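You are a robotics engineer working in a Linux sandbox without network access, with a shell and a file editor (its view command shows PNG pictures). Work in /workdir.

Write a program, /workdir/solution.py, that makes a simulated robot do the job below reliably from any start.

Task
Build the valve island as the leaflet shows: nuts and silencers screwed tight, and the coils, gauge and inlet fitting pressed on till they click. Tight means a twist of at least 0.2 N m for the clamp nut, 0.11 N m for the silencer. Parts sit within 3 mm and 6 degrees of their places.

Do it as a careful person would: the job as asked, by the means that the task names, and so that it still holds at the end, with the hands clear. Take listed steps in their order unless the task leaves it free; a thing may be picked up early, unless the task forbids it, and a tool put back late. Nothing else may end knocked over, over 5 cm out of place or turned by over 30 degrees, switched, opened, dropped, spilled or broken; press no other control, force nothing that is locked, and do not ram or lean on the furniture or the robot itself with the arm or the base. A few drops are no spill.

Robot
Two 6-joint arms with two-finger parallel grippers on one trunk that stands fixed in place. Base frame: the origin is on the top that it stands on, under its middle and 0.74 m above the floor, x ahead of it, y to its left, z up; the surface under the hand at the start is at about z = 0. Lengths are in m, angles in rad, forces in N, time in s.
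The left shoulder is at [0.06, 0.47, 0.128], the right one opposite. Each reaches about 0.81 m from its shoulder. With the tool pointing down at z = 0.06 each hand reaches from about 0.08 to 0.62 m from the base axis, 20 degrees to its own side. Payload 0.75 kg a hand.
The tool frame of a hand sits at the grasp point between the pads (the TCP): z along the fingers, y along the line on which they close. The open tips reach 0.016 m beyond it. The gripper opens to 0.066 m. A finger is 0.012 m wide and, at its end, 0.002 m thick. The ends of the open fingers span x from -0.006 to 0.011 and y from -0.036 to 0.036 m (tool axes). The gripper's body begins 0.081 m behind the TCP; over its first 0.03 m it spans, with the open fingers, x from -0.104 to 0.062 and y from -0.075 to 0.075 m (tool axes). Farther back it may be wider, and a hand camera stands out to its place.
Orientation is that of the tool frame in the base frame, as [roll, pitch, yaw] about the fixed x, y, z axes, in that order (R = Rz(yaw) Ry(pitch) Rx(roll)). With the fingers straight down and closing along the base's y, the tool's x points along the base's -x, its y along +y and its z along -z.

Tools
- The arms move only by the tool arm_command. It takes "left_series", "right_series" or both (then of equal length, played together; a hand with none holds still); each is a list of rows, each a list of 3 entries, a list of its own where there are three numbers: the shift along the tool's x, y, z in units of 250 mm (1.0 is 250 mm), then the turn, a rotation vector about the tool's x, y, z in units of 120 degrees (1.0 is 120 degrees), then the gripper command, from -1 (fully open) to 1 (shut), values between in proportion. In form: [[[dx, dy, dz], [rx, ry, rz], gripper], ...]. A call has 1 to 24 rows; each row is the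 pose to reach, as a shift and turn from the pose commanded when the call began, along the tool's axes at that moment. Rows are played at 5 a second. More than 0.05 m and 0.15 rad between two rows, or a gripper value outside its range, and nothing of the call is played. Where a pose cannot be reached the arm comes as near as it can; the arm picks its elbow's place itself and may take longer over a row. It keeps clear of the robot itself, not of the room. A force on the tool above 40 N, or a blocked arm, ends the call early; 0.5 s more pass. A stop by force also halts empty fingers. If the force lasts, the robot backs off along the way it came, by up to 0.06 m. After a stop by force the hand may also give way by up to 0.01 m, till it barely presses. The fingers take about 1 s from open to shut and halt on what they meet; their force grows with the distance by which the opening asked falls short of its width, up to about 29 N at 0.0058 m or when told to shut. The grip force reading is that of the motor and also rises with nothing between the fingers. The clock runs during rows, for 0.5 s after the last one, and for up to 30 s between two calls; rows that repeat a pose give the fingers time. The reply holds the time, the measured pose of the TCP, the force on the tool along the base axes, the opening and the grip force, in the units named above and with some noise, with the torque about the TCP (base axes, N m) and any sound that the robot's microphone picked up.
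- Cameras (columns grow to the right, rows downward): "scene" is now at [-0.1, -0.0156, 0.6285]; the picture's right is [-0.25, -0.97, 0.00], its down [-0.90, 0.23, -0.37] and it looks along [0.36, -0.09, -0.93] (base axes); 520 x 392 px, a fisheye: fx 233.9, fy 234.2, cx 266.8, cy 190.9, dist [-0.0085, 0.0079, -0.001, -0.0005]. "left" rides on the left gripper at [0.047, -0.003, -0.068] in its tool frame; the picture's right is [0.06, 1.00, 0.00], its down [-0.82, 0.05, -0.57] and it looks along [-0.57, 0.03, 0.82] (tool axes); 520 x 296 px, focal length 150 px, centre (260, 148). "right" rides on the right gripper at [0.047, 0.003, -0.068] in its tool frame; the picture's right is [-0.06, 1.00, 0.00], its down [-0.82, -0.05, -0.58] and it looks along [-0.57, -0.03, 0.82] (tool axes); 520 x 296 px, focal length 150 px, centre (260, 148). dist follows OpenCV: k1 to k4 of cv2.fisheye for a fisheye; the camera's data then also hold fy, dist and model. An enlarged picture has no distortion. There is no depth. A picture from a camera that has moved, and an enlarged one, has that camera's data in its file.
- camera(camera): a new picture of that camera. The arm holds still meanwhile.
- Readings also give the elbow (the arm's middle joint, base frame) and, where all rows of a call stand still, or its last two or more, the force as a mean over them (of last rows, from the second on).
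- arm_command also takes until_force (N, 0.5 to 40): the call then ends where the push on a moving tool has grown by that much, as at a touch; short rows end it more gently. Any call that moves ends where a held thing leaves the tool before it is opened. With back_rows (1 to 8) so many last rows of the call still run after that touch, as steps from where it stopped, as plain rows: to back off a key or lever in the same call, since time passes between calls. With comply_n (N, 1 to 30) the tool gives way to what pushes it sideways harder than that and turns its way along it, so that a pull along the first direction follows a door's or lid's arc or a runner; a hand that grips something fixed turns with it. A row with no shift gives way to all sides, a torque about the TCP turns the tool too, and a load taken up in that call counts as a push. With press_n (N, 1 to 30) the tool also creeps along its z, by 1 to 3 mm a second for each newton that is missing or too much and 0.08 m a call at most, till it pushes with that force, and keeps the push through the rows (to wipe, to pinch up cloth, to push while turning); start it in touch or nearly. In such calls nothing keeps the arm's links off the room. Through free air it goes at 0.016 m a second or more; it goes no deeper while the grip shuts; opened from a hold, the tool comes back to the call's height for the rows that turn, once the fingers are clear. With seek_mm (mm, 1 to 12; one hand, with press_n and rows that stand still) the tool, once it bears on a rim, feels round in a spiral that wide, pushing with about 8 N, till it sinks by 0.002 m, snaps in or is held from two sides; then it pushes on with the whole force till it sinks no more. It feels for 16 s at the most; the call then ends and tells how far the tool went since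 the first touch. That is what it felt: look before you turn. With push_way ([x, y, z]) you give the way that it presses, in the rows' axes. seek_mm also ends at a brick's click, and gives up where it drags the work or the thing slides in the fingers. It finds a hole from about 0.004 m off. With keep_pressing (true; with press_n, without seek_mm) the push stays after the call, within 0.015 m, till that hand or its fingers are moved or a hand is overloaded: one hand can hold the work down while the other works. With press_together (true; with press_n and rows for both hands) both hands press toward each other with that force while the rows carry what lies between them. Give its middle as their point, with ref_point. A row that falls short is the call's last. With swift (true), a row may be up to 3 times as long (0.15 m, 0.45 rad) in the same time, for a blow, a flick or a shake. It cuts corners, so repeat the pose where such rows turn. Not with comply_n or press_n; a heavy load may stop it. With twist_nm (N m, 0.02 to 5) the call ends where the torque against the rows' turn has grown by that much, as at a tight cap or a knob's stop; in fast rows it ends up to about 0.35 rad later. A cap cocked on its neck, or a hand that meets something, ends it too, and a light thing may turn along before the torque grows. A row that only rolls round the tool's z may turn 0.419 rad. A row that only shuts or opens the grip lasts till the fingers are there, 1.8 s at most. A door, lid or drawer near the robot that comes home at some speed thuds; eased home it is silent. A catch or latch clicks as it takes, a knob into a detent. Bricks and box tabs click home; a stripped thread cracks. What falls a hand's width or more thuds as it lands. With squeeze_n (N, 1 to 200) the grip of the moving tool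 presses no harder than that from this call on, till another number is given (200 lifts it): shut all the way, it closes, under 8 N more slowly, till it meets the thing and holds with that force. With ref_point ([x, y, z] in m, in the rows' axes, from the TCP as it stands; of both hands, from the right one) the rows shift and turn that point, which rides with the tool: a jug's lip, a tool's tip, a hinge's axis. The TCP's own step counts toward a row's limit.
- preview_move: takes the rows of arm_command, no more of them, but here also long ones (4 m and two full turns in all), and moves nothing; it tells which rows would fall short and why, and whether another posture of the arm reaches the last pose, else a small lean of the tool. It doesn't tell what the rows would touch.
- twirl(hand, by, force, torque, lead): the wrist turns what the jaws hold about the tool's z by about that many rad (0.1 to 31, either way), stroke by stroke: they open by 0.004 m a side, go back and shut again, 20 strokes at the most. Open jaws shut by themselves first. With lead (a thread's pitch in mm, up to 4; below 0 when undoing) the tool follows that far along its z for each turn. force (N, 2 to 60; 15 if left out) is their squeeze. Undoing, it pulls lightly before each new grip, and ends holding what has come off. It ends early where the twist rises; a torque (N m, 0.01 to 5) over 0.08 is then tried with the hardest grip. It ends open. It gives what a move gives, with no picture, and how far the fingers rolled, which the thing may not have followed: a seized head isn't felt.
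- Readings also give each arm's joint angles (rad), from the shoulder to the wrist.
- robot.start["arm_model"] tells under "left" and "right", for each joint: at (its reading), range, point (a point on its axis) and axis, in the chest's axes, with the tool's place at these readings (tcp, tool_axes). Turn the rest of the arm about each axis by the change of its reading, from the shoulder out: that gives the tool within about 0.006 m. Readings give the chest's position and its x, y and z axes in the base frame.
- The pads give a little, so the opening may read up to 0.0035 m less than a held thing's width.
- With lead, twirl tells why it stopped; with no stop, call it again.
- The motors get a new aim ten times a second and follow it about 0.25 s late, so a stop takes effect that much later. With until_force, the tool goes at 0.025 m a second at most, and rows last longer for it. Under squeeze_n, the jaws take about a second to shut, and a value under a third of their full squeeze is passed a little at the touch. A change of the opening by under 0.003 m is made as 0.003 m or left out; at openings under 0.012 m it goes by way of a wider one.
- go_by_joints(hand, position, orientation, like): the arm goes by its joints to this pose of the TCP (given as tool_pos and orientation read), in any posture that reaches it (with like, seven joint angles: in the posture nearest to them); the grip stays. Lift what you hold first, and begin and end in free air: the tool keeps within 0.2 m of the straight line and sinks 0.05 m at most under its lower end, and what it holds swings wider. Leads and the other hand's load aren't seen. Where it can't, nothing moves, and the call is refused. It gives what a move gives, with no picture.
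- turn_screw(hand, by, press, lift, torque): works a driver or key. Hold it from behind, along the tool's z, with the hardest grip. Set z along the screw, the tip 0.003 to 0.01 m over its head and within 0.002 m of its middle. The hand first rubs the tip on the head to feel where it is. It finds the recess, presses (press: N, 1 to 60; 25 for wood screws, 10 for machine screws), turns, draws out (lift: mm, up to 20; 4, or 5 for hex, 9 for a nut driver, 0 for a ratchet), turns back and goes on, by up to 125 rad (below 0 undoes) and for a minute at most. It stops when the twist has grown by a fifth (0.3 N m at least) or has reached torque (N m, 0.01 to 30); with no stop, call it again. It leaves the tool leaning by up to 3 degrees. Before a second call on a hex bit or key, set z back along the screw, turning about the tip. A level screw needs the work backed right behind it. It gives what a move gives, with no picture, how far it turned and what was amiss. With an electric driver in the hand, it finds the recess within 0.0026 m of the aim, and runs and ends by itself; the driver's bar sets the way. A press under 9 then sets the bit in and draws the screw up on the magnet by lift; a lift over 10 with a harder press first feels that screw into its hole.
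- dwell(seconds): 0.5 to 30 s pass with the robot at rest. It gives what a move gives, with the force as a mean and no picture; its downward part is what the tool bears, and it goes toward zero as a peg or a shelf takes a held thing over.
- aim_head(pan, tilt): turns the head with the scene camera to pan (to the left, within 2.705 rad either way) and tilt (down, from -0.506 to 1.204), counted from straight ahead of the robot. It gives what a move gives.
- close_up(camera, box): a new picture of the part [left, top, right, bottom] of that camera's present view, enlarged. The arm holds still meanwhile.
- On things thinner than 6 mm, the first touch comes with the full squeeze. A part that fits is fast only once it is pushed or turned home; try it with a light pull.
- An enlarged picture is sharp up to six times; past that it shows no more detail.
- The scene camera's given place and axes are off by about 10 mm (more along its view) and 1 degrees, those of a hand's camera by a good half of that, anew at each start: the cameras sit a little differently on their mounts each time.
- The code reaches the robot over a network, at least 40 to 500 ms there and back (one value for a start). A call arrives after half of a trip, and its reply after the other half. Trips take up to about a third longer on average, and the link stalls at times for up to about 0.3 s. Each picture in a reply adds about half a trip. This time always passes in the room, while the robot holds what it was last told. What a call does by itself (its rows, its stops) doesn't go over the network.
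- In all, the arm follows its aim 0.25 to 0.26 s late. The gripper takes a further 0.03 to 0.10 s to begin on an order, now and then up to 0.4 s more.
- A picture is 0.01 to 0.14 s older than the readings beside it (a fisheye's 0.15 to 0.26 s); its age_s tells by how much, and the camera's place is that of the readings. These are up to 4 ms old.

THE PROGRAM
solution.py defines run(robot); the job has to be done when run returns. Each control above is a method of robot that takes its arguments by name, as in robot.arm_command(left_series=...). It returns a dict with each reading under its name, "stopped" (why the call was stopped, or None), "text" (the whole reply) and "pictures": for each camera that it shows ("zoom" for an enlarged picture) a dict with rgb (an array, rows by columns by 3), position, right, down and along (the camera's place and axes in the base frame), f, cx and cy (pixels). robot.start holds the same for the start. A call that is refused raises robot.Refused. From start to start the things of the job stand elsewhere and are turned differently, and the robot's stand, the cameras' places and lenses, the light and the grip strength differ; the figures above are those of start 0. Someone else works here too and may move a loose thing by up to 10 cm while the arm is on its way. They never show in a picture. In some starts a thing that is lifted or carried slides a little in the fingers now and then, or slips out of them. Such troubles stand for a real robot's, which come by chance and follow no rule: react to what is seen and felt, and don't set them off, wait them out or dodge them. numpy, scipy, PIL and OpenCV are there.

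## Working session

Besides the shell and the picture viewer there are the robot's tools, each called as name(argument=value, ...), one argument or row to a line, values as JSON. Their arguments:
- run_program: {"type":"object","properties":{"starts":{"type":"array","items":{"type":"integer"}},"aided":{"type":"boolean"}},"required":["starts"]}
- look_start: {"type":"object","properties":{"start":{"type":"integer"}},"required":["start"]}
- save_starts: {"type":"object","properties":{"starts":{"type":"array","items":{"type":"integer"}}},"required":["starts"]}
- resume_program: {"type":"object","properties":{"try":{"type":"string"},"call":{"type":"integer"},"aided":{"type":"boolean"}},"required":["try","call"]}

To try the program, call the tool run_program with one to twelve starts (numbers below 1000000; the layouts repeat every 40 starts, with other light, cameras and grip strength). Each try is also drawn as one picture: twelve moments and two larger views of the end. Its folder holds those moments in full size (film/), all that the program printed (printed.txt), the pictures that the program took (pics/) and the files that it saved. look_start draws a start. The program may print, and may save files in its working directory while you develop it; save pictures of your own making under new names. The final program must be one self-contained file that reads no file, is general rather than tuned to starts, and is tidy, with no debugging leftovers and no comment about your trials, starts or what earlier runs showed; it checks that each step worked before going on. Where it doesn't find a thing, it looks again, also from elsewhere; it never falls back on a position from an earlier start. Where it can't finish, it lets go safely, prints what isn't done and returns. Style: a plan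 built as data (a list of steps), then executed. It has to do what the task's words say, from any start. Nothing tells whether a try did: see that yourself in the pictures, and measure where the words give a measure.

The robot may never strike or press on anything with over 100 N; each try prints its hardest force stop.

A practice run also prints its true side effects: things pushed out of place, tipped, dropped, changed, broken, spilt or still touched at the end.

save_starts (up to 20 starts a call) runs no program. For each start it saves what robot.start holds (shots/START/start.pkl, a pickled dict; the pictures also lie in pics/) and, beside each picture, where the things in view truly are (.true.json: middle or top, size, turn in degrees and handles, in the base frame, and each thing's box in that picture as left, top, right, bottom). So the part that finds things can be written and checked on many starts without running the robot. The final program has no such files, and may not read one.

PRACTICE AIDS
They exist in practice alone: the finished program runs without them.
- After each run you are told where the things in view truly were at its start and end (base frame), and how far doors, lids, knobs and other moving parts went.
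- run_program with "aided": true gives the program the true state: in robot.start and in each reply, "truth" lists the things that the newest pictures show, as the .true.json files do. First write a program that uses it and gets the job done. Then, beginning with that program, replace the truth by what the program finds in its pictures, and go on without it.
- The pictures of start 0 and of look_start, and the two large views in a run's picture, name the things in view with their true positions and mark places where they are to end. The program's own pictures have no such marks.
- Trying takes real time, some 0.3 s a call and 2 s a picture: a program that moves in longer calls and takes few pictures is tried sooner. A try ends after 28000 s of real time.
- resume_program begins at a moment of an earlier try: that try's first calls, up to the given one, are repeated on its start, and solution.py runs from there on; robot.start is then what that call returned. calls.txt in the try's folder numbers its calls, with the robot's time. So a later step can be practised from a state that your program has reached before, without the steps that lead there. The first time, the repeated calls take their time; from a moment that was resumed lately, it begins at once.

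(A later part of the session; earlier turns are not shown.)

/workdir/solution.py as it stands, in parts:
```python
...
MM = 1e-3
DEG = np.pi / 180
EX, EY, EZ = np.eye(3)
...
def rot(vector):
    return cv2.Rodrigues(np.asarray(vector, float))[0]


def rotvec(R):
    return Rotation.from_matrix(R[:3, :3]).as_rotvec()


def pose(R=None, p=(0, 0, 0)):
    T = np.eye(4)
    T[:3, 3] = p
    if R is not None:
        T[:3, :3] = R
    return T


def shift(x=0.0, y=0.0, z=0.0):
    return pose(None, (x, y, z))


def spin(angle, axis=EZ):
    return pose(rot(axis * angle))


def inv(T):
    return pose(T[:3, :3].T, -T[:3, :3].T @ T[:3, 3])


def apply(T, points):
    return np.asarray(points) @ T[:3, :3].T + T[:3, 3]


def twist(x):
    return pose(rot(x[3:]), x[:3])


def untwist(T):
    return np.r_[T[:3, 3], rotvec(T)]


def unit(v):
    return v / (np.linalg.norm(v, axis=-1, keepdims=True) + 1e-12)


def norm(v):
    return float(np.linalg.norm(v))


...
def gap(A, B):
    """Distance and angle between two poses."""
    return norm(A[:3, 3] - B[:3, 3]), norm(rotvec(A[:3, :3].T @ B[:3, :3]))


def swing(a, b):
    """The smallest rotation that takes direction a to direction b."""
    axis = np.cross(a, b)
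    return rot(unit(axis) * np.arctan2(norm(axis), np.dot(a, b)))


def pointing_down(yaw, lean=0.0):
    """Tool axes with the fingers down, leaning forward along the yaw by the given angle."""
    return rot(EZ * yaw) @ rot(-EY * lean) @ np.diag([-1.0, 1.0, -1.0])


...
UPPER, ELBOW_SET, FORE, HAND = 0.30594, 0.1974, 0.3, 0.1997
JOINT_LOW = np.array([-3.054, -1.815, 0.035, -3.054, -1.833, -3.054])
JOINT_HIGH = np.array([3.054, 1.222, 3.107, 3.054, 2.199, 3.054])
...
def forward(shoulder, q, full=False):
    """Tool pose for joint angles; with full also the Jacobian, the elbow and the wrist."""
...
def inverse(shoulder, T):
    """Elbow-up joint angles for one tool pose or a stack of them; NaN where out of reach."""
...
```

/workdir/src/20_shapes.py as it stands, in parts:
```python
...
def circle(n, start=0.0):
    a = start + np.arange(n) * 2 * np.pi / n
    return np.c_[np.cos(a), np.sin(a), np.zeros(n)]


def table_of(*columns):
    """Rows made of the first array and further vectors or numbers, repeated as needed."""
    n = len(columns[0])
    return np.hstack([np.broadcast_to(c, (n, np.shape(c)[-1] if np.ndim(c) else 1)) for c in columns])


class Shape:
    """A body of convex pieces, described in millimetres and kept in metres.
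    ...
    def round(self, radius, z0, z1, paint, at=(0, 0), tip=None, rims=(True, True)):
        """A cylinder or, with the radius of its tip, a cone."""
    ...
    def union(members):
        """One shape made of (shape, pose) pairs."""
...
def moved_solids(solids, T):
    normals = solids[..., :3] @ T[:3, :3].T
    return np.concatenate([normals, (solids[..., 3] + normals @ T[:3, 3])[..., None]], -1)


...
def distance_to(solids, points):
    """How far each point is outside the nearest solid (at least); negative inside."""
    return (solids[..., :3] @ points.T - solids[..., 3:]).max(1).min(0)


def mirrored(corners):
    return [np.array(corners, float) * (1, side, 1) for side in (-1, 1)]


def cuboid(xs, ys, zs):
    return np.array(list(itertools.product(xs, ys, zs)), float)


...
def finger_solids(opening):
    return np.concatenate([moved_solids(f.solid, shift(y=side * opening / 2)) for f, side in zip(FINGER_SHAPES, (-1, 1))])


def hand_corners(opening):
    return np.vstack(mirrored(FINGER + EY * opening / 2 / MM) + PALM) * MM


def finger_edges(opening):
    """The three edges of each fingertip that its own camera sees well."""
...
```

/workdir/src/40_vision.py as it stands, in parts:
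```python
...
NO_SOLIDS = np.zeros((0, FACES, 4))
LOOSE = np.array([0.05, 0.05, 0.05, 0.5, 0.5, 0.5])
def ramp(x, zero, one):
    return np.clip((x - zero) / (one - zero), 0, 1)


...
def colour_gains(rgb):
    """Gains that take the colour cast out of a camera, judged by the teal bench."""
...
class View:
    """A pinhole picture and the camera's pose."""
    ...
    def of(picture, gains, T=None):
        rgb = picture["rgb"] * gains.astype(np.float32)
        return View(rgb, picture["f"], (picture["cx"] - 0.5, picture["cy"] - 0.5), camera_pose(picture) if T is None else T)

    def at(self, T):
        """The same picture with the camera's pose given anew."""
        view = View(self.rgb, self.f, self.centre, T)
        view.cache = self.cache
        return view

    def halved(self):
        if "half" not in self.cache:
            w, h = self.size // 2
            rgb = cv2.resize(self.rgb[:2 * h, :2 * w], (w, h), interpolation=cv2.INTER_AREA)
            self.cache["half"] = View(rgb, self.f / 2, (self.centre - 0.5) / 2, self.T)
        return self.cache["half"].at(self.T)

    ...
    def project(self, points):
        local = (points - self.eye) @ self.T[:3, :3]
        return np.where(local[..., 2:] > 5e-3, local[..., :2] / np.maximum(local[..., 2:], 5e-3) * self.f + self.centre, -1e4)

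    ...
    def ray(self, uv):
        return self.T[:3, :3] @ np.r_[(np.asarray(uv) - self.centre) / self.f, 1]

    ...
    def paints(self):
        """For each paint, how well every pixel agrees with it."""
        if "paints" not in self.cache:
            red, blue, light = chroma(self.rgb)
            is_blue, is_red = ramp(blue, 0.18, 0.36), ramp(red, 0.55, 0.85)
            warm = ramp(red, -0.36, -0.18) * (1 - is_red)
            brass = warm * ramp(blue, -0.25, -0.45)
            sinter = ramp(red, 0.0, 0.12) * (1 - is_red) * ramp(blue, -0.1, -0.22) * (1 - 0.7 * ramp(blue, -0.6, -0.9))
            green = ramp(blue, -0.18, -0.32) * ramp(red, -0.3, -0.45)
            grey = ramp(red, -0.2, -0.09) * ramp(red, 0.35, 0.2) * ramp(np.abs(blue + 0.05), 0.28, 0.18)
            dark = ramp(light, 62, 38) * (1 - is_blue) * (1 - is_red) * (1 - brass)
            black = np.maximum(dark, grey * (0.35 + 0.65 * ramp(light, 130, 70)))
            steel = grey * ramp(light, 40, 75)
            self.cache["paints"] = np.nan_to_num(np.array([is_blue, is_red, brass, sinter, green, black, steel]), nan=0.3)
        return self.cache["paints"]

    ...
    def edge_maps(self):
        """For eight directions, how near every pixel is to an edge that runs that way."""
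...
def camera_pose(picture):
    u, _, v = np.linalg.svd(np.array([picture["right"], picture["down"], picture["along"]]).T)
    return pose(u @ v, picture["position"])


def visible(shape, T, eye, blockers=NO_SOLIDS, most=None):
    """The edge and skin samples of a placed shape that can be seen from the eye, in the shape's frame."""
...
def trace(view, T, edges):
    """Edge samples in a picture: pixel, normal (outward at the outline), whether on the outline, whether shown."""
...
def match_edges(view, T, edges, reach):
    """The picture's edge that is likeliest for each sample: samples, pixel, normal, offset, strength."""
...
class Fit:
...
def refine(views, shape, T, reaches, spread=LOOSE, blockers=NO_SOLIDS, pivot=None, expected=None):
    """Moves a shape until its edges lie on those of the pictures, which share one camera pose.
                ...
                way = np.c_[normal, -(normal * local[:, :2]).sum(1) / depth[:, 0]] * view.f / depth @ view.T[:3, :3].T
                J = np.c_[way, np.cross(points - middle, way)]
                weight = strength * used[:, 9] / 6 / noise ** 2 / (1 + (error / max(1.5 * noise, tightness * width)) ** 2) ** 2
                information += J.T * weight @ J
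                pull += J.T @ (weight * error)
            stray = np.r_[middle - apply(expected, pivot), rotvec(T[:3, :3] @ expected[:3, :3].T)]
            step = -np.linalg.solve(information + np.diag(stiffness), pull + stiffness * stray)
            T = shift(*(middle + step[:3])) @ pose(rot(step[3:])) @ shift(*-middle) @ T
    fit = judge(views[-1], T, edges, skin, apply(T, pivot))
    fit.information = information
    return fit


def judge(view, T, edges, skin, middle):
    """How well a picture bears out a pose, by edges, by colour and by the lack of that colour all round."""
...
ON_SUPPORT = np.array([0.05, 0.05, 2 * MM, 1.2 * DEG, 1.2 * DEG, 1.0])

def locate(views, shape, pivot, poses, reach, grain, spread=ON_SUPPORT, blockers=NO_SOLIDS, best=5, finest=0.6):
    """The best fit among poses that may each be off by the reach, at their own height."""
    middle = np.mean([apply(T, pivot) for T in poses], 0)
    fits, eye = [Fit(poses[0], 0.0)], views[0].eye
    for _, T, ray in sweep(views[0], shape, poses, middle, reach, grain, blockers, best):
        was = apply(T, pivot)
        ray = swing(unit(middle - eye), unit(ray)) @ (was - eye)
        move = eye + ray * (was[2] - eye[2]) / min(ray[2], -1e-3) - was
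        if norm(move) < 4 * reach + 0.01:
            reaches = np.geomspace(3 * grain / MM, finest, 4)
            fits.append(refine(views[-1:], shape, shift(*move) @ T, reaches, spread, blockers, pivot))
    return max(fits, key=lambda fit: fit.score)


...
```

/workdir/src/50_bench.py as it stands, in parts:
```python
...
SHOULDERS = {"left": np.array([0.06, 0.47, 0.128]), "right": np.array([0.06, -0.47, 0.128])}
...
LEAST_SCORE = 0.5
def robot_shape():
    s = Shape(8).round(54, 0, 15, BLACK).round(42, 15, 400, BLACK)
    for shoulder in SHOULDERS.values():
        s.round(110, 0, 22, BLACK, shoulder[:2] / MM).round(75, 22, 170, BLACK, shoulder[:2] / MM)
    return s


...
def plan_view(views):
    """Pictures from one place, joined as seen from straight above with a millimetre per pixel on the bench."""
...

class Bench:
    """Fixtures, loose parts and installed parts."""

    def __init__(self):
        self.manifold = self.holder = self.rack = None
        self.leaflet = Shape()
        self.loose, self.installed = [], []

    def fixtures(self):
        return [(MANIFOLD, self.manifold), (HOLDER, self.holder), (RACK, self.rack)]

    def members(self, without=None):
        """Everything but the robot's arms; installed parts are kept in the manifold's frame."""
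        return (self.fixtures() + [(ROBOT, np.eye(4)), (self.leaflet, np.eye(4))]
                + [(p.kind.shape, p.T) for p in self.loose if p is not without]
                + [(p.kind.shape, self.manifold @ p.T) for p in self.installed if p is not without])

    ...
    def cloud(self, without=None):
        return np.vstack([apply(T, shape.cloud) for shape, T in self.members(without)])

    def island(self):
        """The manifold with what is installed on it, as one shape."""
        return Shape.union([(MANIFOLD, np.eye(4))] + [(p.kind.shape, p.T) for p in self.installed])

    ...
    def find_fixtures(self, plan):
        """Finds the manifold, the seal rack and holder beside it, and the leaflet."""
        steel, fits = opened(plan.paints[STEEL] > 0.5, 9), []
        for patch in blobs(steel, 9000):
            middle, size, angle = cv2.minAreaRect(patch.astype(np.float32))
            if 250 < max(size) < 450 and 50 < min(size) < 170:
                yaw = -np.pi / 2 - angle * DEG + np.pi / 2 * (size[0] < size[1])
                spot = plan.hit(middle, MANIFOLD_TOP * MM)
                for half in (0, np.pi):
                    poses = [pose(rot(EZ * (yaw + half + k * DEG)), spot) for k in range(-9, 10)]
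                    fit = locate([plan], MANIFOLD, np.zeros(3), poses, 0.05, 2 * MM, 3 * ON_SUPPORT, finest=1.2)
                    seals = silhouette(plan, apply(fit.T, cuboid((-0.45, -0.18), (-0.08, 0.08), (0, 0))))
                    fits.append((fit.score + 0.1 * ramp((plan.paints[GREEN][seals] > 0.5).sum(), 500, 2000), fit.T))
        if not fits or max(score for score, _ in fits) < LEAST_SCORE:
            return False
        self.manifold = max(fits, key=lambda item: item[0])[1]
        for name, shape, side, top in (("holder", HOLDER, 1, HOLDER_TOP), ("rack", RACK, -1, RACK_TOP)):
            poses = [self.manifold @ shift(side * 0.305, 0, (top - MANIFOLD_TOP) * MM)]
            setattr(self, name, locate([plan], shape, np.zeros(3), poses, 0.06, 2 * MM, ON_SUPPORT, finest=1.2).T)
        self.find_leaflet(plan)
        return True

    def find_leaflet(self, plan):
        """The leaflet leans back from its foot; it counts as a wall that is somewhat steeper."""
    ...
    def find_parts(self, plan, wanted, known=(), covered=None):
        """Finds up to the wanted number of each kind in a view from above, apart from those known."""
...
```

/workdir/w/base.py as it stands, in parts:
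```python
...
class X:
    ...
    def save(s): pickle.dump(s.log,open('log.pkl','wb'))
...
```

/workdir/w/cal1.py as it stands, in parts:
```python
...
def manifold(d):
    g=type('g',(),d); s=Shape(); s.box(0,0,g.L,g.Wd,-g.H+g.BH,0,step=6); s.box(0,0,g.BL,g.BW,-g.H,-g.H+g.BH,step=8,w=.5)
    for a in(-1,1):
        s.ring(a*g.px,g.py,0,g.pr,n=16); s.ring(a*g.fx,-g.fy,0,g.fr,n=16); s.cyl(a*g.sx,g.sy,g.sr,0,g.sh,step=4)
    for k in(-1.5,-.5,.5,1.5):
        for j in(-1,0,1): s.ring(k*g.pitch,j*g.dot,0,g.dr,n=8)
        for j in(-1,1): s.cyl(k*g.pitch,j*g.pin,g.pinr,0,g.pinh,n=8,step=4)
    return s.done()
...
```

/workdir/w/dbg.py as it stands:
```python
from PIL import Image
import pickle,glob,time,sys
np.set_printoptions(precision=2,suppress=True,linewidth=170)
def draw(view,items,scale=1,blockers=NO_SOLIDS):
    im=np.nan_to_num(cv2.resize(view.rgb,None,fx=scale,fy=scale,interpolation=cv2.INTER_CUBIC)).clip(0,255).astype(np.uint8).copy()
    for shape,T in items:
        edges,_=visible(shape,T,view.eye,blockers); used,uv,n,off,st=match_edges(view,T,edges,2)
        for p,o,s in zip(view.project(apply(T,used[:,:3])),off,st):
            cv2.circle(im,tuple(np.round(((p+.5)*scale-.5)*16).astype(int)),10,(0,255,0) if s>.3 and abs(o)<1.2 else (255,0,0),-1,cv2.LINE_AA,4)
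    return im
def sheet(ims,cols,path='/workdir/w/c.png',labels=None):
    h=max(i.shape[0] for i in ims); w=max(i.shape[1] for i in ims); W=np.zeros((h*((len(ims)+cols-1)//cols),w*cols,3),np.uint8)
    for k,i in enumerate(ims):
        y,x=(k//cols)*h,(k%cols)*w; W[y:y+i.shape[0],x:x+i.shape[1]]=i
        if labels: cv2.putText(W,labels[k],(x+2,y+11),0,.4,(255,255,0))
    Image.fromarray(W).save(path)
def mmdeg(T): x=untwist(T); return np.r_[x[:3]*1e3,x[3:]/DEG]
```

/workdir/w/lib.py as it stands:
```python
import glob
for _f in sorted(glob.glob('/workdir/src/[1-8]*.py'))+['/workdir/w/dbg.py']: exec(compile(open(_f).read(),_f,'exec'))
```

View /workdir/w/c.png

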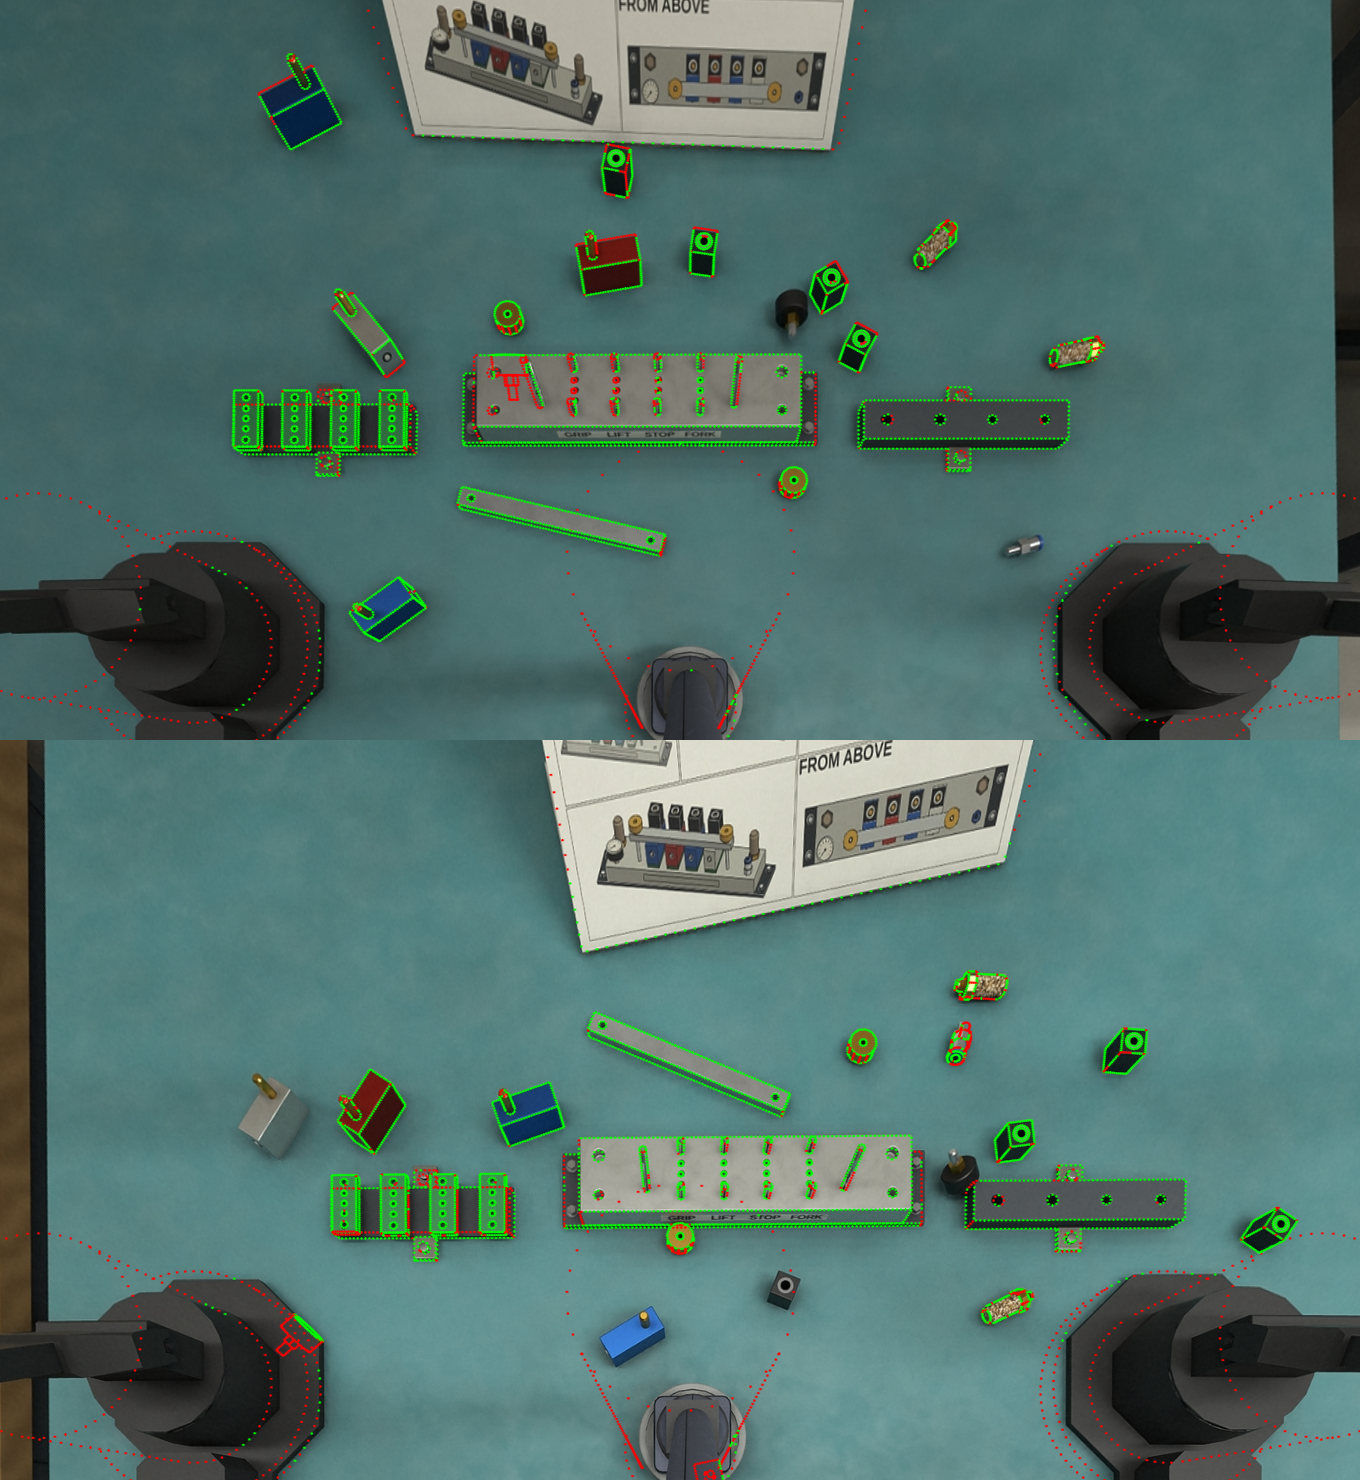

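```bash
cd /workdir && python3 - <<'EOF'
s=open('src/40_vision.py').read()
s=s.replace('''def locate(views, shape, pivot, poses, reach, grain, spread=ON_SUPPORT, blockers=NO_SOLIDS, best=5, finest=0.6):
    """The best fit among poses that may each be off by the reach, at their own height."""
''','''def locate(views, shape, pivot, poses, reach, grain, spread=ON_SUPPORT, blockers=NO_SOLIDS, best=5, finest=0.6, level=EZ):
    """The best fit among poses that may each be off by the reach, within the plane whose normal is level."""
''')
s=s.replace('''        move = eye + ray * (was[2] - eye[2]) / min(ray[2], -1e-3) - was
''','''        move = eye + ray * ((was - eye) @ level) / (ray @ level + 1e-9) - was
''')
s=s.replace("black = np.maximum(dark, grey * (0.35 + 0.65 * ramp(light, 130, 70)))","black = np.maximum(dark, grey * (0.3 + 0.7 * ramp(light, 105, 65)))")
s=s.replace('''    fit = judge(views[-1], T, edges, skin, apply(T, pivot))
''','''    fit = judge(views[-1], T, edges, skin, apply(T, pivot))
    fit.score *= 0.5 + 0.5 * ramp(fit.seen, 15, 70)
''')
open('src/40_vision.py','w').write(s)
s=open('src/50_bench.py').read()
s=s.replace('''    s = Shape(8).round(54, 0, 15, BLACK).round(42, 15, 400, BLACK)
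    for shoulder in SHOULDERS.values():
        s.round(110, 0, 22, BLACK, shoulder[:2] / MM).round(75, 22, 170, BLACK, shoulder[:2] / MM)
    return s
''','''    feet = Shape(8).round(53, 0, 12, BLACK).round(42, 12, 60, BLACK)
    for shoulder in SHOULDERS.values():
        feet.round(106, 0, 20, BLACK, shoulder[:2] / MM).round(66, 20, 165, BLACK, shoulder[:2] / MM)
    return Shape.union([(feet, np.eye(4)), (Shape(8).round(26, 50, 520, BLACK), spin(-14 * DEG, EY))])
''')
s=s.replace('''        self.manifold = max(fits, key=lambda item: item[0])[1]
        for name, shape, side, top in (("holder", HOLDER, 1, HOLDER_TOP), ("rack", RACK, -1, RACK_TOP)):
            poses = [self.manifold @ shift(side * 0.305, 0, (top - MANIFOLD_TOP) * MM)]
            setattr(self, name, locate([plan], shape, np.zeros(3), poses, 0.06, 2 * MM, ON_SUPPORT, finest=1.2).T)
        self.find_leaflet(plan)
        return True
''','''        T = max(fits, key=lambda item: item[0])[1]
        for name, shape, side, top in (("holder", HOLDER, 1, HOLDER_TOP), ("rack", RACK, -1, RACK_TOP)):
            guess = T @ shift(side * 0.315, -0.02, (top - MANIFOLD_TOP) * MM)
            fit = locate([plan], shape, np.zeros(3), [guess], 0.06, 2 * MM, 4 * ON_SUPPORT, finest=1.2)
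            agrees = norm((fit.T - guess)[:2, 3]) < 0.02
            setattr(self, name, inv(T) @ (guess if agrees or fit.score < LEAST_SCORE else fit.T))
        self.manifold = np.eye(4)
        whole = Shape.union(self.fixtures())
        seen = refine([plan], whole, T, (10, 7, 5, 3, 2, 1.2), [0.02] * 3 + [1.5 * DEG] * 2 + [1], pivot=np.zeros(3)).T
        self.manifold = levelled(seen, MANIFOLD_TOP * MM)
        return seen
''')
s=s.replace('''            return False
''','''            return None
''')
s=s.replace('''"""Finds the manifold, the seal rack and holder beside it, and the leaflet."""''','''"""Finds the manifold with the seal rack and the holder beside it; returns its pose as the camera has it."""''')
s=s.replace("return [(MANIFOLD, self.manifold), (HOLDER, self.holder), (RACK, self.rack)]","return [(MANIFOLD, self.manifold), (HOLDER, self.manifold @ self.holder), (RACK, self.manifold @ self.rack)]")
s=s.replace('''class Bench:
    """Fixtures, loose parts and installed parts."""
''','''def levelled(T, height):
    return pose(rot(EZ * np.arctan2(T[1, 0], T[0, 0])), (T[0, 3], T[1, 3], height))


class Bench:
    """Fixtures and parts; the holder, the rack and installed parts are kept in the manifold's frame."""
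''')
s=s.replace('''"""Everything but the robot's arms; installed parts are kept in the manifold's frame."""''','''"""Everything but the robot's arms, as (shape, pose) pairs."""''')
open('src/50_bench.py','w').write(s)
EOF
cat > src/60_arm.py <<'EOF'

# ---------------------------------------------------------------- the robot

FULL_OPENING = 0.066
STICTION = np.array([2.7, 13.0, 6.5, 3.3, 4.0, 3.0]) * 1e-3      # how far a joint trails its aim, rad
ERROR_SPREAD = np.r_[[0.05] * 6, [0.015] * 3, [0.005] * 3, [0.012] * 3]  # joint offsets, sag, camera mount


class Setback(Exception):
    """A move or a check went wrong; the step can be tried again."""


class Link:
    """The robot's controls and its latest readings."""

    def __init__(self, robot):
        self.robot = robot
        self.readings = dict(robot.start)
        self.gains = {name: colour_gains(picture["rgb"]) for name, picture in robot.start["pictures"].items()}

    def call(self, control, **arguments):
        try:
            reply = getattr(self.robot, control)(**arguments)
        except self.robot.Refused as refusal:
            raise Setback(f"{control} was refused: {refusal}") from refusal
        self.readings.update(reply)
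        DEV.call(control, arguments, reply)  #dev
        return reply

    def picture(self, camera, box=None):
        if box is None:
            return self.call("camera", camera=camera)["pictures"][camera]
        return self.call("close_up", camera=camera, box=[float(v) for v in box])["pictures"]["zoom"]


@dataclass
class Sighting:
    """A known thing as a hand's camera saw it, kept to learn the arm's errors from."""
    joints: np.ndarray      # None for the hand's own fingers
    seen: np.ndarray        # the thing's pose in the camera's frame
    pivot: np.ndarray
    weight: np.ndarray


class Arm:
    """One arm with its hand and camera. Poses that go in and out are true ones, not the motors' readings."""

    def __init__(self, link, side):
        self.link, self.side, self.shoulder = link, side, SHOULDERS[side]
        self.errors = np.zeros(len(ERROR_SPREAD))
        self.sightings = []
        self.grip = FULL_OPENING
        self.aim = self.read = self.reading()
        self.bias, self.slack = np.zeros(6), np.zeros(6)
        self.lens = link.robot.start["pictures"][side]
        self.mounts = [inv(self.read) @ camera_pose(self.lens)]
        self.stated_mount = self.mounts[0]
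        self.fresh = False

    def reading(self):
        r = self.link.readings
        return pose(Rotation.from_euler("xyz", r[self.side + "_orientation"]).as_matrix(), r[self.side + "_tool_pos"])

    @property
    def opening(self):
        return self.link.readings[self.side + "_opening"]

    @property
    def joints(self):
        return self.joints_of(self.read)

    def joints_of(self, T):
        wrist = T[:3, 3] - HAND * T[:3, 2] - self.shoulder
        excess = max(0.0, norm(wrist) - (UPPER + FORE - 1e-5))
        return inverse(self.shoulder, shift(*(-excess * unit(wrist))) @ T)

    def deviation(self, q, errors=None):
        """By how much the joints truly stand off their readings."""
        e = self.errors if errors is None else errors
        pitch = q[..., 1] + q[..., 2] - np.pi / 2
        result = e[:6] + 0 * q
        result[..., 1] += e[6] * (np.sin(q[..., 1] + ELBOW_SET) - 0.6)
        result[..., 3] += e[7] * np.sin(q[..., 3]) * np.sin(q[..., 4])
        result[..., 4] += e[8] * np.cos(pitch + q[..., 4])
        return result

    def tool_at(self, q, errors=None):
        return forward(self.shoulder, q + self.deviation(q, errors))

    @property
    def tool(self):
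        return self.tool_at(self.joints)

    def mount(self, errors=None):
        return self.stated_mount @ twist((self.errors if errors is None else errors)[9:])

    def solve(self, T):
        """The joint readings at which the tool truly has this pose, or these poses."""
        q = inverse(self.shoulder, T)
        return q - self.deviation(q - self.errors[:6])

    def effort(self, T):
        """How awkward it is to hold these poses; infinite where the arm cannot."""
        q = self.solve(T)
        room = np.minimum(q - JOINT_LOW, JOINT_HIGH - q)
        bend = q[..., 2] + min(self.errors[2], 0)
        fine = (room > 0.07).all(-1) & (bend > 0.5) & (q[..., 4] > 0.35) & (np.abs(q[..., 0]) < 2.3) & (np.abs(q[..., 3]) < 1.5)
        return np.where(fine, 2 * ramp(bend, 1.0, 0.4) + ramp(room.min(-1), 0.3, 0) + 0.1 * np.abs(q[..., 5]), np.inf)

    # -- moving

    def rows(self, aims):
        grip = float(np.clip(1 - 2 * self.grip / FULL_OPENING, -1, 1))
        steps = [untwist(inv(self.aim) @ T) for T in aims]
        return {self.side + "_series": [[(s[:3] / 0.25).tolist(), (s[3:] / (120 * DEG)).tolist(), grip] for s in steps]}

    def play(self, aims, **options):
        """Sends poses as the motors count them; returns the last reply."""
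        for first in range(0, len(aims), 24):
            batch = aims[first:first + 24]
            reply = self.link.call("arm_command", **self.rows(batch), **options)
            self.aim, self.read, self.fresh = batch[-1], self.reading(), True
            if reply["stopped"] or "press_n" in options:
                self.resume()
                break
        return reply

    def resume(self):
        """Takes up the pose in which a stop or one of the robot's own routines has left the arm."""
        self.aim = self.read = self.reading()
        self.slack = np.clip(-self.bias, -STICTION, STICTION)

    def between(self, stops, pace=1.0):
        """Rows that lead through joint angles at a share of the top speed, and slow down at the end."""
        aims, start = [], self.joints_of(self.aim)
        for end in stops:
            probes = [forward(self.shoulder, start + (end - start) * t) for t in np.linspace(0, 1, 9)]
            longest = np.max([gap(a, b) for a, b in zip(probes, probes[1:])], 0) * 8
            count = int(max(longest[0] / 0.046, longest[1] / 0.14, np.abs(end - start).max() / 0.16) / pace) + 1
            shares = np.arange(1, count + 1) / count
            if end is stops[-1] and count > 1:
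                shares = np.r_[shares[:-1], 1 - 0.4 / count, 1 - 0.12 / count, 1]
            aims += [forward(self.shoulder, start + (end - start) * t) for t in shares]
            start = end
        return aims

    def run(self, stops, pace=1.0, hold=0, free=True, **options):
        """Goes through joint readings, with the aim led by as much as the joints will trail."""
        before = stops[-2] if len(stops) > 1 else self.joints
        change = stops[-1] - before
        lead = np.where(np.abs(change) > 4e-4, np.sign(change) * STICTION * (0.85, 0.9, 0.8, 0.85, 0.3, 0.8), self.slack)
        aims = self.between([q + self.bias for q in stops[:-1]] + [stops[-1] + self.bias + lead], pace)
        reply = self.play(aims + aims[-1:] * hold, **options)
        if free and reply["stopped"]:
            raise Setback(f"the {self.side} arm was stopped: {reply['stopped']}")
        if free:
            lag = self.joints_of(self.aim) - self.joints
            far = (np.abs(change) > 4 * STICTION) & (np.arange(6) != 4)
            self.slack = np.where(far, np.sign(change) * STICTION, np.clip(lag - self.bias, -STICTION, STICTION))
            self.bias = np.clip(lag - self.slack, -0.04, 0.04)
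        return reply

    def line(self, T, pace=0.6, **options):
        """Moves the tool on a straight line."""
        start = self.tool
        distance, angle = gap(start, T)
        count = int(max(distance / 0.025, angle / 0.3)) + 1
        turn = rotvec(start[:3, :3].T @ T[:3, :3])
        stops = [self.solve(pose(start[:3, :3] @ rot(turn * t), start[:3, 3] + (T - start)[:3, 3] * t))
                 for t in np.arange(1, count + 1) / count]
        if np.isnan(stops).any():
            raise Setback(f"the {self.side} arm cannot reach there")
        return self.run(stops, pace, **options)

    def settle(self, T, point=(0, 0, 0), across=0.4 * MM, along=1.0 * MM, yaw=0.5 * DEG, tries=5):
        """Brings a point that rides with the tool to where it is at pose T; the light joints do the fine work."""
        for attempt in range(tries + 1):
            q, tool = self.joints, self.tool
            lever = tool[:3, :3] @ point
            error = np.r_[apply(T, point) - apply(tool, point), rotvec(T[:3, :3] @ tool[:3, :3].T)]
            coarse = abs(error[2]) > along or norm(error[3:5]) > 1.0 * DEG
            if attempt == tries or not coarse and norm(error[:2]) < across and abs(error[5]) < yaw:
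                return error
            J = forward(self.shoulder, q + self.deviation(q), True)[1]
            J[:3] += np.cross(J[3:].T, lever).T
            weights = 1 / np.array([0.1 * MM, 0.1 * MM, 0.3 * MM if coarse else 1.0, 0.5 * DEG, 0.5 * DEG, 0.1 * DEG])
            used = np.array([True, coarse, coarse, True, True, True])
            step = np.zeros(6)
            step[used] = np.linalg.lstsq(J[:, used] * weights[:, None], error * weights, rcond=None)[0]
            self.run([q + step], pace=0.1, hold=1)

    def set_grip(self, opening, rows=1):
        self.grip = min(opening, FULL_OPENING)
        return self.play([self.aim] * rows)

    # -- seeing

    def look(self, around=None):
        """A picture with the camera's true pose; enlarged to the given points, if any."""
        box = None
        if around is not None:
            wide = View.of(self.lens, np.ones(3), self.tool @ self.mount())
            uv = np.clip(wide.project(around), 0, wide.size)
            size = np.clip((np.ptp(uv, axis=0) / wide.size).max() * 1.1, 0.17, 1) * wide.size
            corner = np.clip((uv.min(0) + uv.max(0) - size) / 2, 0, wide.size - size)
            box = (*corner, *(corner + size))
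        picture = self.link.picture(self.side, box)
        if self.fresh and len(self.mounts) < 30:
            self.mounts.append(inv(self.read) @ camera_pose(picture))
            self.stated_mount = self.mounts[0] @ twist(np.median([untwist(inv(self.mounts[0]) @ M) for M in self.mounts], 0))
        self.read, self.fresh = camera_pose(picture) @ inv(self.stated_mount), False
        return View.of(picture, self.link.gains[self.side], self.tool @ self.mount())

    def fingers(self):
        return moved_solids(finger_solids(self.opening), self.tool)

    def note(self, view, fit, pivot, of_fingers=False):
        """Keeps a good fit of the manifold or of the fingers for the next calibration."""
        floor = np.array([0.25 * MM] * 3 + [0.1 * DEG] * 3) * (1 if of_fingers else 1.6)
        spread = np.linalg.inv(fit.information + np.diag(1 / LOOSE ** 2)) + np.diag(floor ** 2)
        weight = np.linalg.cholesky(np.linalg.inv(spread)).T
        self.sightings.append(Sighting(None if of_fingers else self.joints, inv(view.T) @ fit.T, pivot, weight))

    def misfits(self, errors, manifold):
        result, mount = [errors / ERROR_SPREAD], self.mount(errors)
        for s in self.sightings:
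            known = np.eye(4) if s.joints is None else manifold
            T = (np.eye(4) if s.joints is None else self.tool_at(s.joints, errors)) @ mount @ s.seen
            turn = cv2.Rodrigues(T[:3, :3] @ known[:3, :3].T)[0].ravel()
            result.append(s.weight @ np.r_[apply(T, s.pivot) - apply(known, s.pivot), turn])
        return np.concatenate(result)

    def study_fingers(self, view):
        """Learns from the fingertips in a picture how the camera truly sits on the hand."""
        view, shape, tips = view.at(self.mount()), finger_edges(self.opening), EZ * 0.012
        shape.skin = table_of(np.array(mirrored([[0.004, self.opening / 2 + 0.004, 0]]))[:, 0], unit(EX - EZ), 1, BLACK)
        fit = locate([view], shape, tips, [shift(*(view.eye - tips) * k) for k in (-0.1, -0.05, 0, 0.05, 0.1)],
                     0.014, 1.2 * MM, [0.01] * 3 + [0.8 * DEG] * 3, finest=0.8, level=unit(view.eye - tips))
        DEV.show("fingers", view, shape, fit)  #dev
        if fit.edges > 0.55:
            self.note(view, fit, tips, of_fingers=True)


def calibrate(arms, manifold):
    """Fits the arms' errors and the manifold's place to all sightings; returns the manifold's pose."""
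    n = len(ERROR_SPREAD)

    def placed(x):
        return pose(rot(EZ * x[-1]) @ manifold[:3, :3], manifold[:3, 3] + x[-4:-1])

    def misfits(x):
        level = (manifold[2, 3] + x[-2] - MANIFOLD_TOP * MM) / (0.5 * MM)
        return np.concatenate([arm.misfits(x[k * n:k * n + n], placed(x)) for k, arm in enumerate(arms)]
                              + [[level], x[-4:] / (0.015, 0.015, 1, 0.02)])

    start = np.concatenate([arm.errors for arm in arms] + [np.zeros(4)])
    x = least_squares(misfits, start, x_scale=0.01, loss="soft_l1", f_scale=2, max_nfev=15).x
    for k, arm in enumerate(arms):
        arm.errors = x[k * n:k * n + n]
    DEV.say("calibrated", *[np.r_[a.errors[:9] / DEG, a.errors[9:12] / MM, a.errors[12:] / DEG] for a in arms], DEV.mmdeg(placed(x)), "rms", misfits(x).std())  #dev
    return placed(x)

EOF
cat > src/95_dev.py <<'EOF'

import pickle, time, os
from PIL import Image
np.set_printoptions(precision=2, suppress=True, linewidth=200)
class Dev:
    def __init__(s): s.n = 0; s.clock = 0; s.ims = []; s.data = []; s.page = 0; s.t0 = time.time(); s.truth = []
    def call(s, control, arguments, reply):
        s.n += 1; s.clock = reply.get('clock', s.clock)
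        if reply.get('truth'): s.truth = reply['truth']
        keys = ('clock', 'left_', 'right_', 'chest', 'head')
        extra = [l for l in reply['text'].split('\n') if l.strip() and not l.startswith(keys) and 'joints allow' not in l]
        if control not in ('camera', 'close_up') and (extra or reply.get('stopped')): s.say('   >', control, {k: v for k, v in arguments.items() if 'series' not in k}, ' | '.join(extra)[:500])
    def say(s, *a): print(f'[{s.n} {s.clock:.0f}s]', *[round(float(x), 2) if isinstance(x, (float, np.floating)) else x for x in a], flush=True)
    def mmdeg(s, T): x = untwist(T); return np.r_[x[:3] * 1e3, x[3:] / DEG]
    def show(s, tag, view, shape, fit, blockers=NO_SOLIDS):
        im = np.nan_to_num(view.rgb).clip(0, 255).astype(np.uint8).copy()
        edges, _ = visible(shape, fit.T, view.eye, blockers); used, uv, n, off, st = match_edges(view, fit.T, edges, 2)
        for p, o, k in zip(view.project(apply(fit.T, used[:, :3])), off, st):
            cv2.circle(im, tuple(np.round(p * 16).astype(int).tolist()), 8, (0, 255, 0) if k > .3 and abs(o) < 1.3 else (255, 0, 0), -1, cv2.LINE_AA, 4)
        cv2.putText(im, f'{s.n} {tag} {fit.score:.2f} e{fit.edges:.2f}', (2, 14), 0, .5, (255, 255, 0))
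        os.makedirs('dbg', exist_ok=True); Image.fromarray(im).save(f'dbg/{s.n:04d}_{len(s.ims):03d}_{tag.replace(" ", "_")}.jpg', quality=88); s.ims.append(tag)
    def keep(s, name, obj): pickle.dump(obj, open(name + '.pkl', 'wb'))
DEV = Dev()
EOF
cat > src/70_planning.py <<'EOF'

EOF
cat > src/80_worker.py <<'EOF'

# ---------------------------------------------------------------- the worker

HEAD_TILT = 1.1
SURVEY_TILES = [(xs, (y - 0.2, y + 0.2)) for xs in ((-0.04, 0.35), (0.32, 0.74)) for y in (0.19, -0.19, 0.57, -0.57)]


def fisheye_pixels(picture, points):
    local = apply(inv(camera_pose(picture)), points)
    radius = np.hypot(local[:, 0], local[:, 1]) + 1e-9
    angle = np.arctan2(radius, local[:, 2])
    angle = angle * np.polyval([*picture["dist"][::-1], 1], angle ** 2)
    return local[:, :2] * (angle / radius)[:, None] * (picture["f"], picture["fy"]) + (picture["cx"], picture["cy"])


class Worker:
    def __init__(self, robot):
        self.link = Link(robot)
        self.arms = [Arm(self.link, side) for side in SHOULDERS]
        self.bench = Bench()
        self.head_mount = np.eye(4)

    def park(self, arm):
        arm.run([arm.solve(pose(pointing_down(0), arm.shoulder + (0.22, 0, 0.21)))])

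    def head_views(self):
        self.link.call("aim_head", pan=0.0, tilt=HEAD_TILT)
        whole, views = self.link.picture("scene"), []
        limit = np.array(whole["rgb"].shape[1::-1])
        for xs, ys in SURVEY_TILES:
            uv = fisheye_pixels(whole, cuboid(xs, ys, (0,)))
            picture = self.link.picture("scene", (*np.maximum(uv.min(0), 0), *np.minimum(uv.max(0), limit)))
            views.append(View.of(picture, self.link.gains["scene"]))
        return views

    def prepare(self):
        for arm in self.arms:
            self.park(arm)
        views = self.head_views()
        seen = self.bench.find_fixtures(plan_view(views))
        if seen is None:
            raise Setback("the manifold is not in sight")
        for arm in self.arms:
            self.study(arm)
        self.head_mount = inv(views[0].T) @ self.bench.manifold @ inv(seen) @ views[0].T
        plan = plan_view([view.at(view.T @ self.head_mount) for view in views])
        self.bench.find_leaflet(plan)
        self.bench.loose = self.bench.find_parts(plan, {kind: kind.count for kind in KINDS.values()})
        DEV.show("survey", plan, Shape.union(self.bench.members()), Fit(np.eye(4), len(self.bench.loose)))  #dev
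        DEV.say([(p.kind.name, round(float(p.score), 2)) for p in self.bench.loose])  #dev

    def sight_island(self, arm, view, reach, pivot=np.zeros(3), blockers=NO_SOLIDS):
        shape, T = self.bench.island(), self.bench.manifold
        blockers = np.concatenate([blockers, arm.fingers()])
        if reach > 0.01:
            poses = [shift(z=dz) @ T @ spin(yaw * DEG) for dz in (-0.02, -0.01, 0, 0.01, 0.02) for yaw in (-4.5, -3, -1.5, 0, 1.5, 3, 4.5)]
            fit = self.turn_search(view, shape, poses, blockers)
        else:
            fit = refine([view], shape, T, (5, 3.5, 2.2, 1.4, 1), [0.005] * 3 + [1.5 * DEG] * 3, blockers, pivot)
        DEV.show("island", view, shape, fit, blockers)  #dev
        return fit

    def turn_search(self, view, shape, poses, blockers):
        """For an arm whose errors are not known yet: tries turns of the camera, which shift the whole picture."""
        small, steps, found = view.halved(), 16, []
        maps = np.pad(small.edge_maps(), ((0, 0), (steps, steps), (steps, steps)))
        windows = np.lib.stride_tricks.sliding_window_view(maps, (2 * steps + 1,) * 2, (1, 2))
        for T in poses:
            edges = visible(shape, T, view.eye, blockers, most=350)[0]
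            uv, normal, _, shown = trace(small, T, edges)
            way = np.rint(np.arctan2(normal[shown, 1], normal[shown, 0]) * 8 / np.pi).astype(int) % 8
            x, y = np.rint(uv[shown]).astype(int).T
            scores = windows[way, y, x].sum(0) / (len(x) + 20)
            row, column = np.unravel_index(scores.argmax(), scores.shape)
            middle = uv[shown].mean(0) if len(x) else small.centre
            turn = swing(unit(small.ray(middle)), unit(small.ray(middle + (column - steps, row - steps))))
            found.append((scores.max(), shift(*view.eye) @ pose(turn) @ shift(*-view.eye) @ T))
        return max((refine([view], shape, T, (12, 9, 6, 4, 2.5, 1.5, 1), LOOSE, blockers, np.zeros(3))
                    for _, T in sorted(found, key=lambda item: -item[0])[:6]), key=lambda fit: fit.edges)

    def study(self, arm):
        """Looks at the manifold from several sides to learn how the arm and its camera truly stand."""
        views = ((0.0, -0.25, 0.0, 0.066), (0.0, 0.1, 0.9, 0.03), (0.06, -0.2, -1.1, 0.066), (-0.05, -0.3, 1.9, 0.03),
                 (0.08, 0.15, -2.1, 0.066), (-0.08, 0.3, 0.0, 0.045))
        for along, lean, roll, opening in views:
            spot = self.bench.manifold[:3, 3] + unit(arm.shoulder * EY) * (along + 0.03)
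            yaw = np.arctan2(*(spot - arm.shoulder)[1::-1])
            R = pointing_down(yaw, lean) @ rot(EZ * roll)
            sight = R @ unit(arm.mount()[:3, 2] + EZ * 0.5)
            eye = spot + sight * 0.215 / sight[2]
            T = pose(R, eye - R @ arm.mount()[:3, 3])
            while not np.isfinite(arm.effort(T)) and norm((T[:3, 3] - arm.shoulder)[:2]) > 0.3:
                T = shift(*(-0.02 * np.array([np.cos(yaw), np.sin(yaw), 0]))) @ T
            arm.grip = opening
            arm.run([arm.solve(T)], hold=4)
            view = arm.look()
            arm.study_fingers(view)
            fit = self.sight_island(arm, view, 0.04)
            if fit.edges > 0.45 and fit.seen > 300:
                arm.note(view, fit, np.zeros(3))
            self.bench.manifold = calibrate(self.arms, self.bench.manifold)
        arm.grip = FULL_OPENING
        self.park(arm)

EOF
cat > w/x2.py <<'EOF'
def run(robot):
    w=Worker(robot); w.prepare(); b=w.bench; log=[]; rng=np.random.default_rng(0)
    DEV.say('real',time.time()-DEV.t0)
    for p in b.loose:
        if p.kind.name=='gauge' or (p.kind.name=='silencer' and not any(e['name']=='silencer' for e in log)) or p.kind.name=='clamp nut' and not any(e['name']=='clamp nut' for e in log): log.append(dict(name=p.kind.name,P=p.middle))
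    log.append(dict(name='inlet fitting',P=np.array([.482,-.246,.007]))); log.append(dict(name='holder',P=(b.manifold@b.holder)[:3,3])); out=[]
    arm=w.arms[1]
    for e in log:
        P=e['P']; yaw=np.arctan2(*(P-arm.shoulder)[1::-1]); k=0
        for lean,roll in((0,0),(.3,0),(0,1.6),(0,-1.6),(0,2.8),(-.5,0),(.45,.8)):
            R=pointing_down(yaw,lean)@rot(EZ*roll); T=pose(R,P-R@[0,0,.075])
            if not np.isfinite(arm.effort(T)) or apply(T,hand_corners(.066))[:,2].min()<.03: continue
            up=shift(z=.08)@T
            if np.isnan(arm.solve(up)).any(): continue
            if distance_to(np.concatenate([moved_solids(PALM_SOLIDS,T),moved_solids(finger_solids(.066),T)]),b.cloud()).min()<.008: continue
            arm.run([arm.solve(up)]); arm.line(T,hold=2); n=DEV.n; e0=DEV.mmdeg(inv(T)@arm.tool); er=arm.settle(T); DEV.say('settle',e0,DEV.n-n,er*1e3)
            v=arm.look(P+cuboid(*[(-1,1)]*3)*(.02 if e['name']!='holder' else .09)); out.append(dict(name=e['name'],rgb=v.rgb.astype(np.float16),f=v.f,c=v.centre,T=v.T,P=P)); arm.line(up)
        DEV.say([t for t in DEV.truth if t['name'].split()[-1]==e['name'].split()[-1]])
    DEV.keep('views',out)
EOF
cat > build.sh <<'EOF'
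#!/bin/bash
# build.sh final | dev [extra files]
cd /workdir
if [ "$1" = final ]; then cat src/[1-8]*.py src/90*.py | grep -v '#dev$' > solution.py; else shift; cat src/[1-9]*.py "$@" > solution.py; fi
python3 -m py_compile solution.py && wc -l solution.py
EOF
chmod +x build.sh; ./build.sh dev w/x2.py; sed -i 's/src\/\[1-8\]\*.py/src\/[1-9]*.py/' w/lib.py
```

```text
1438 solution.py
```

run_program(
  starts=[1],
  aided=true,
)

```text
start 1: the program ran to its end; ended at 460 s after 257 calls; force stops 0; side effects: none; picture: runs/010_start1/film.png
truly, at the start (base frame, m): clamp bar middle [0.39, 0.14, 0.005], turned 77.0 degrees; seal plate middle [0.23, 0.337, 0.017], turned -90.0 degrees; blue valve middle [0.325, -0.067, 0.028], turned -30.0 degrees; seal plate middle [0.23, 0.289, 0.017], turned -90.0 degrees; red valve middle [0.154, -0.073, 0.028], turned -45.0 degrees; seal plate middle [0.23, 0.241, 0.017], turned -90.0 degrees; blue valve middle [0.08, 0.034, 0.028], turned 14.0 degrees; seal plate middle [0.23, 0.193, 0.017], turned -90.0 degrees; silver valve middle [0.153, 0.179, 0.028], turned -74.0 degrees; solenoid coil middle [0.418, -0.118, 0.013], turned 100.0 degrees; solenoid coil middle [0.302, -0.436, 0.013], turned 135.0 degrees; solenoid coil middle [0.482, -0.181, 0.013], turned 37.0 degrees; solenoid coil middle [0.463, -0.467, 0.013], turned 23.0 degrees; clamp nut middle [0.365, -0.001, 0.008], turned 85.0 degrees; clamp nut middle [0.143, 0.044, 0.008], turned 115.0 degrees; silencer middle [0.204, -0.519, 0.009], turned 178.0 degrees
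truly, at the end (base frame, m): clamp bar middle [0.39, 0.14, 0.005], turned 77.0 degrees; seal plate middle [0.23, 0.337, 0.017], turned -90.0 degrees; blue valve middle [0.325, -0.067, 0.028], turned -30.0 degrees; seal plate middle [0.23, 0.289, 0.017], turned -90.0 degrees; red valve middle [0.154, -0.073, 0.028], turned -45.0 degrees; seal plate middle [0.23, 0.241, 0.017], turned -90.0 degrees; blue valve middle [0.08, 0.034, 0.028], turned 14.0 degrees; seal plate middle [0.23, 0.193, 0.017], turned -90.0 degrees; silver valve middle [0.153, 0.179, 0.028], turned -74.0 degrees; solenoid coil middle [0.418, -0.118, 0.013], turned 100.0 degrees; solenoid coil middle [0.302, -0.436, 0.013], turned 135.0 degrees; solenoid coil middle [0.482, -0.181, 0.013], turned 37.0 degrees; solenoid coil middle [0.463, -0.467, 0.013], turned 23.0 degrees; clamp nut middle [0.365, -0.001, 0.008], turned 85.0 degrees; clamp nut middle [0.143, 0.044, 0.008], turned 115.0 degrees; silencer middle [0.204, -0.519, 0.009], turned 178.0 degrees
2 ]
[107 214s] []
[114 225s] settle [ 0.72  0.19  1.97 -0.06  1.09  0.  ] 5 [-0.85  0.18 -0.26  0.5   6.8   1.33]
[118 232s]    > arm_command {} right hand out of reach, approached as far as the arm can: row 4 (row 4: the arm would meet the robot's body; short by 0.006 m and 0.0 rad)
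[119 233s]    > arm_command {} right hand out of reach, approached as far as the arm can: row 2 (row 2: the arm would meet the robot's body; short by 0.004 m and 0.0 rad)
[120 234s]    > arm_command {} right hand out of reach, approached as far as the arm can: row 2 (row 2: the arm would meet the robot's body; short by 0.004 m and 0.0 rad)
[121 235s]    > arm_command {} right hand out of reach, approached as far as the arm can: row 1 (row 1: the arm would meet the robot's body; short by 0.003 m and 0.0 rad)
[123 237s] settle [ 0.77 -0.29 -5.63  0.46  0.01  0.08] 5 [ 0.66 -0.92 -4.64 -2.93 -9.63  1.57]
[133 253s] settle [-1.84  0.83 -5.85 -0.22 -0.42 -0.5 ] 5 [  1.46  -1.03  -3.94  -3.28 -14.65  -1.48]
[143 270s] settle [ 0.05 -0.   -5.92  0.06 -0.31 -0.17] 5 [  0.46  -0.61  -4.25  -2.91 -11.6   -3.86]
[152 286s] settle [ 5.45  1.48 -7.24 -0.16 -0.28 -0.6 ] 5 [  3.72  -1.25  -3.06  -7.69 -24.73   1.8 ]
[154 288s] [{'name': 'silencer', 'centre': [0.204, -0.519, 0.009], 'size': [0.022, 0.019, 0.047], 'yaw': 178.0, 'tilt': 91, 'foot_top_z': [-0.001, 0.019]}]
[161 299s] settle [ -7.07  -3.71 -12.08   0.33  -0.89   0.37] 5 [-1.46 -0.54 -5.18  2.82 -5.37 -0.43]
[170 314s] settle [ -0.46   6.08 -24.6   -2.06   0.14   0.33] 5 [ -3.07  -2.03 -10.65  -3.99   2.75   0.88]
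[180 333s] settle [  0.84  -6.72 -24.44   2.02  -0.09  -0.08] 5 [ -2.98  -2.5  -10.44  -0.48   2.32  -0.3 ]
[190 353s] settle [  6.56   3.08 -27.99  -0.69   2.47   0.36] 5 [ -4.08  -2.16 -11.03  -0.97   8.41   1.32]
[199 369s] settle [ -6.65   5.16 -11.    -0.42  -0.6   -0.22] 5 [ -0.18   0.42  -2.89   4.94 -13.07  -0.08]
[201 371s] []
[208 380s] settle [-2.82 -1.29 -8.85  0.11 -0.36  0.22] 5 [-1.18 -1.54 -5.15 -2.08 -6.63  0.16]
[217 393s] settle [-6.45 -1.57 -6.04  0.29 -0.89  0.15] 5 [-2.81 -1.97 -5.82 -2.66  4.89  0.87]
[226 406s] settle [  0.24   4.04 -11.15  -1.07   0.3    0.33] 5 [-1.58 -0.68 -5.21  1.82 -2.58 -0.53]
[236 423s] settle [-0.66 -3.03 -7.75  0.61  0.14 -0.12] 5 [-2.29 -0.89 -5.61 -0.3  -0.46  0.27]
[246 443s] settle [ 3.01  1.27 -8.75 -0.29  0.68  0.17] 5 [-1.78 -1.8  -6.41 -3.54  0.43  0.17]
[255 458s] settle [ 2.9  -1.39 -9.97 -0.16 -0.5   0.2 ] 5 [-0.77 -0.63 -4.93  3.58 -7.31  0.54]
[257 460s] []
```

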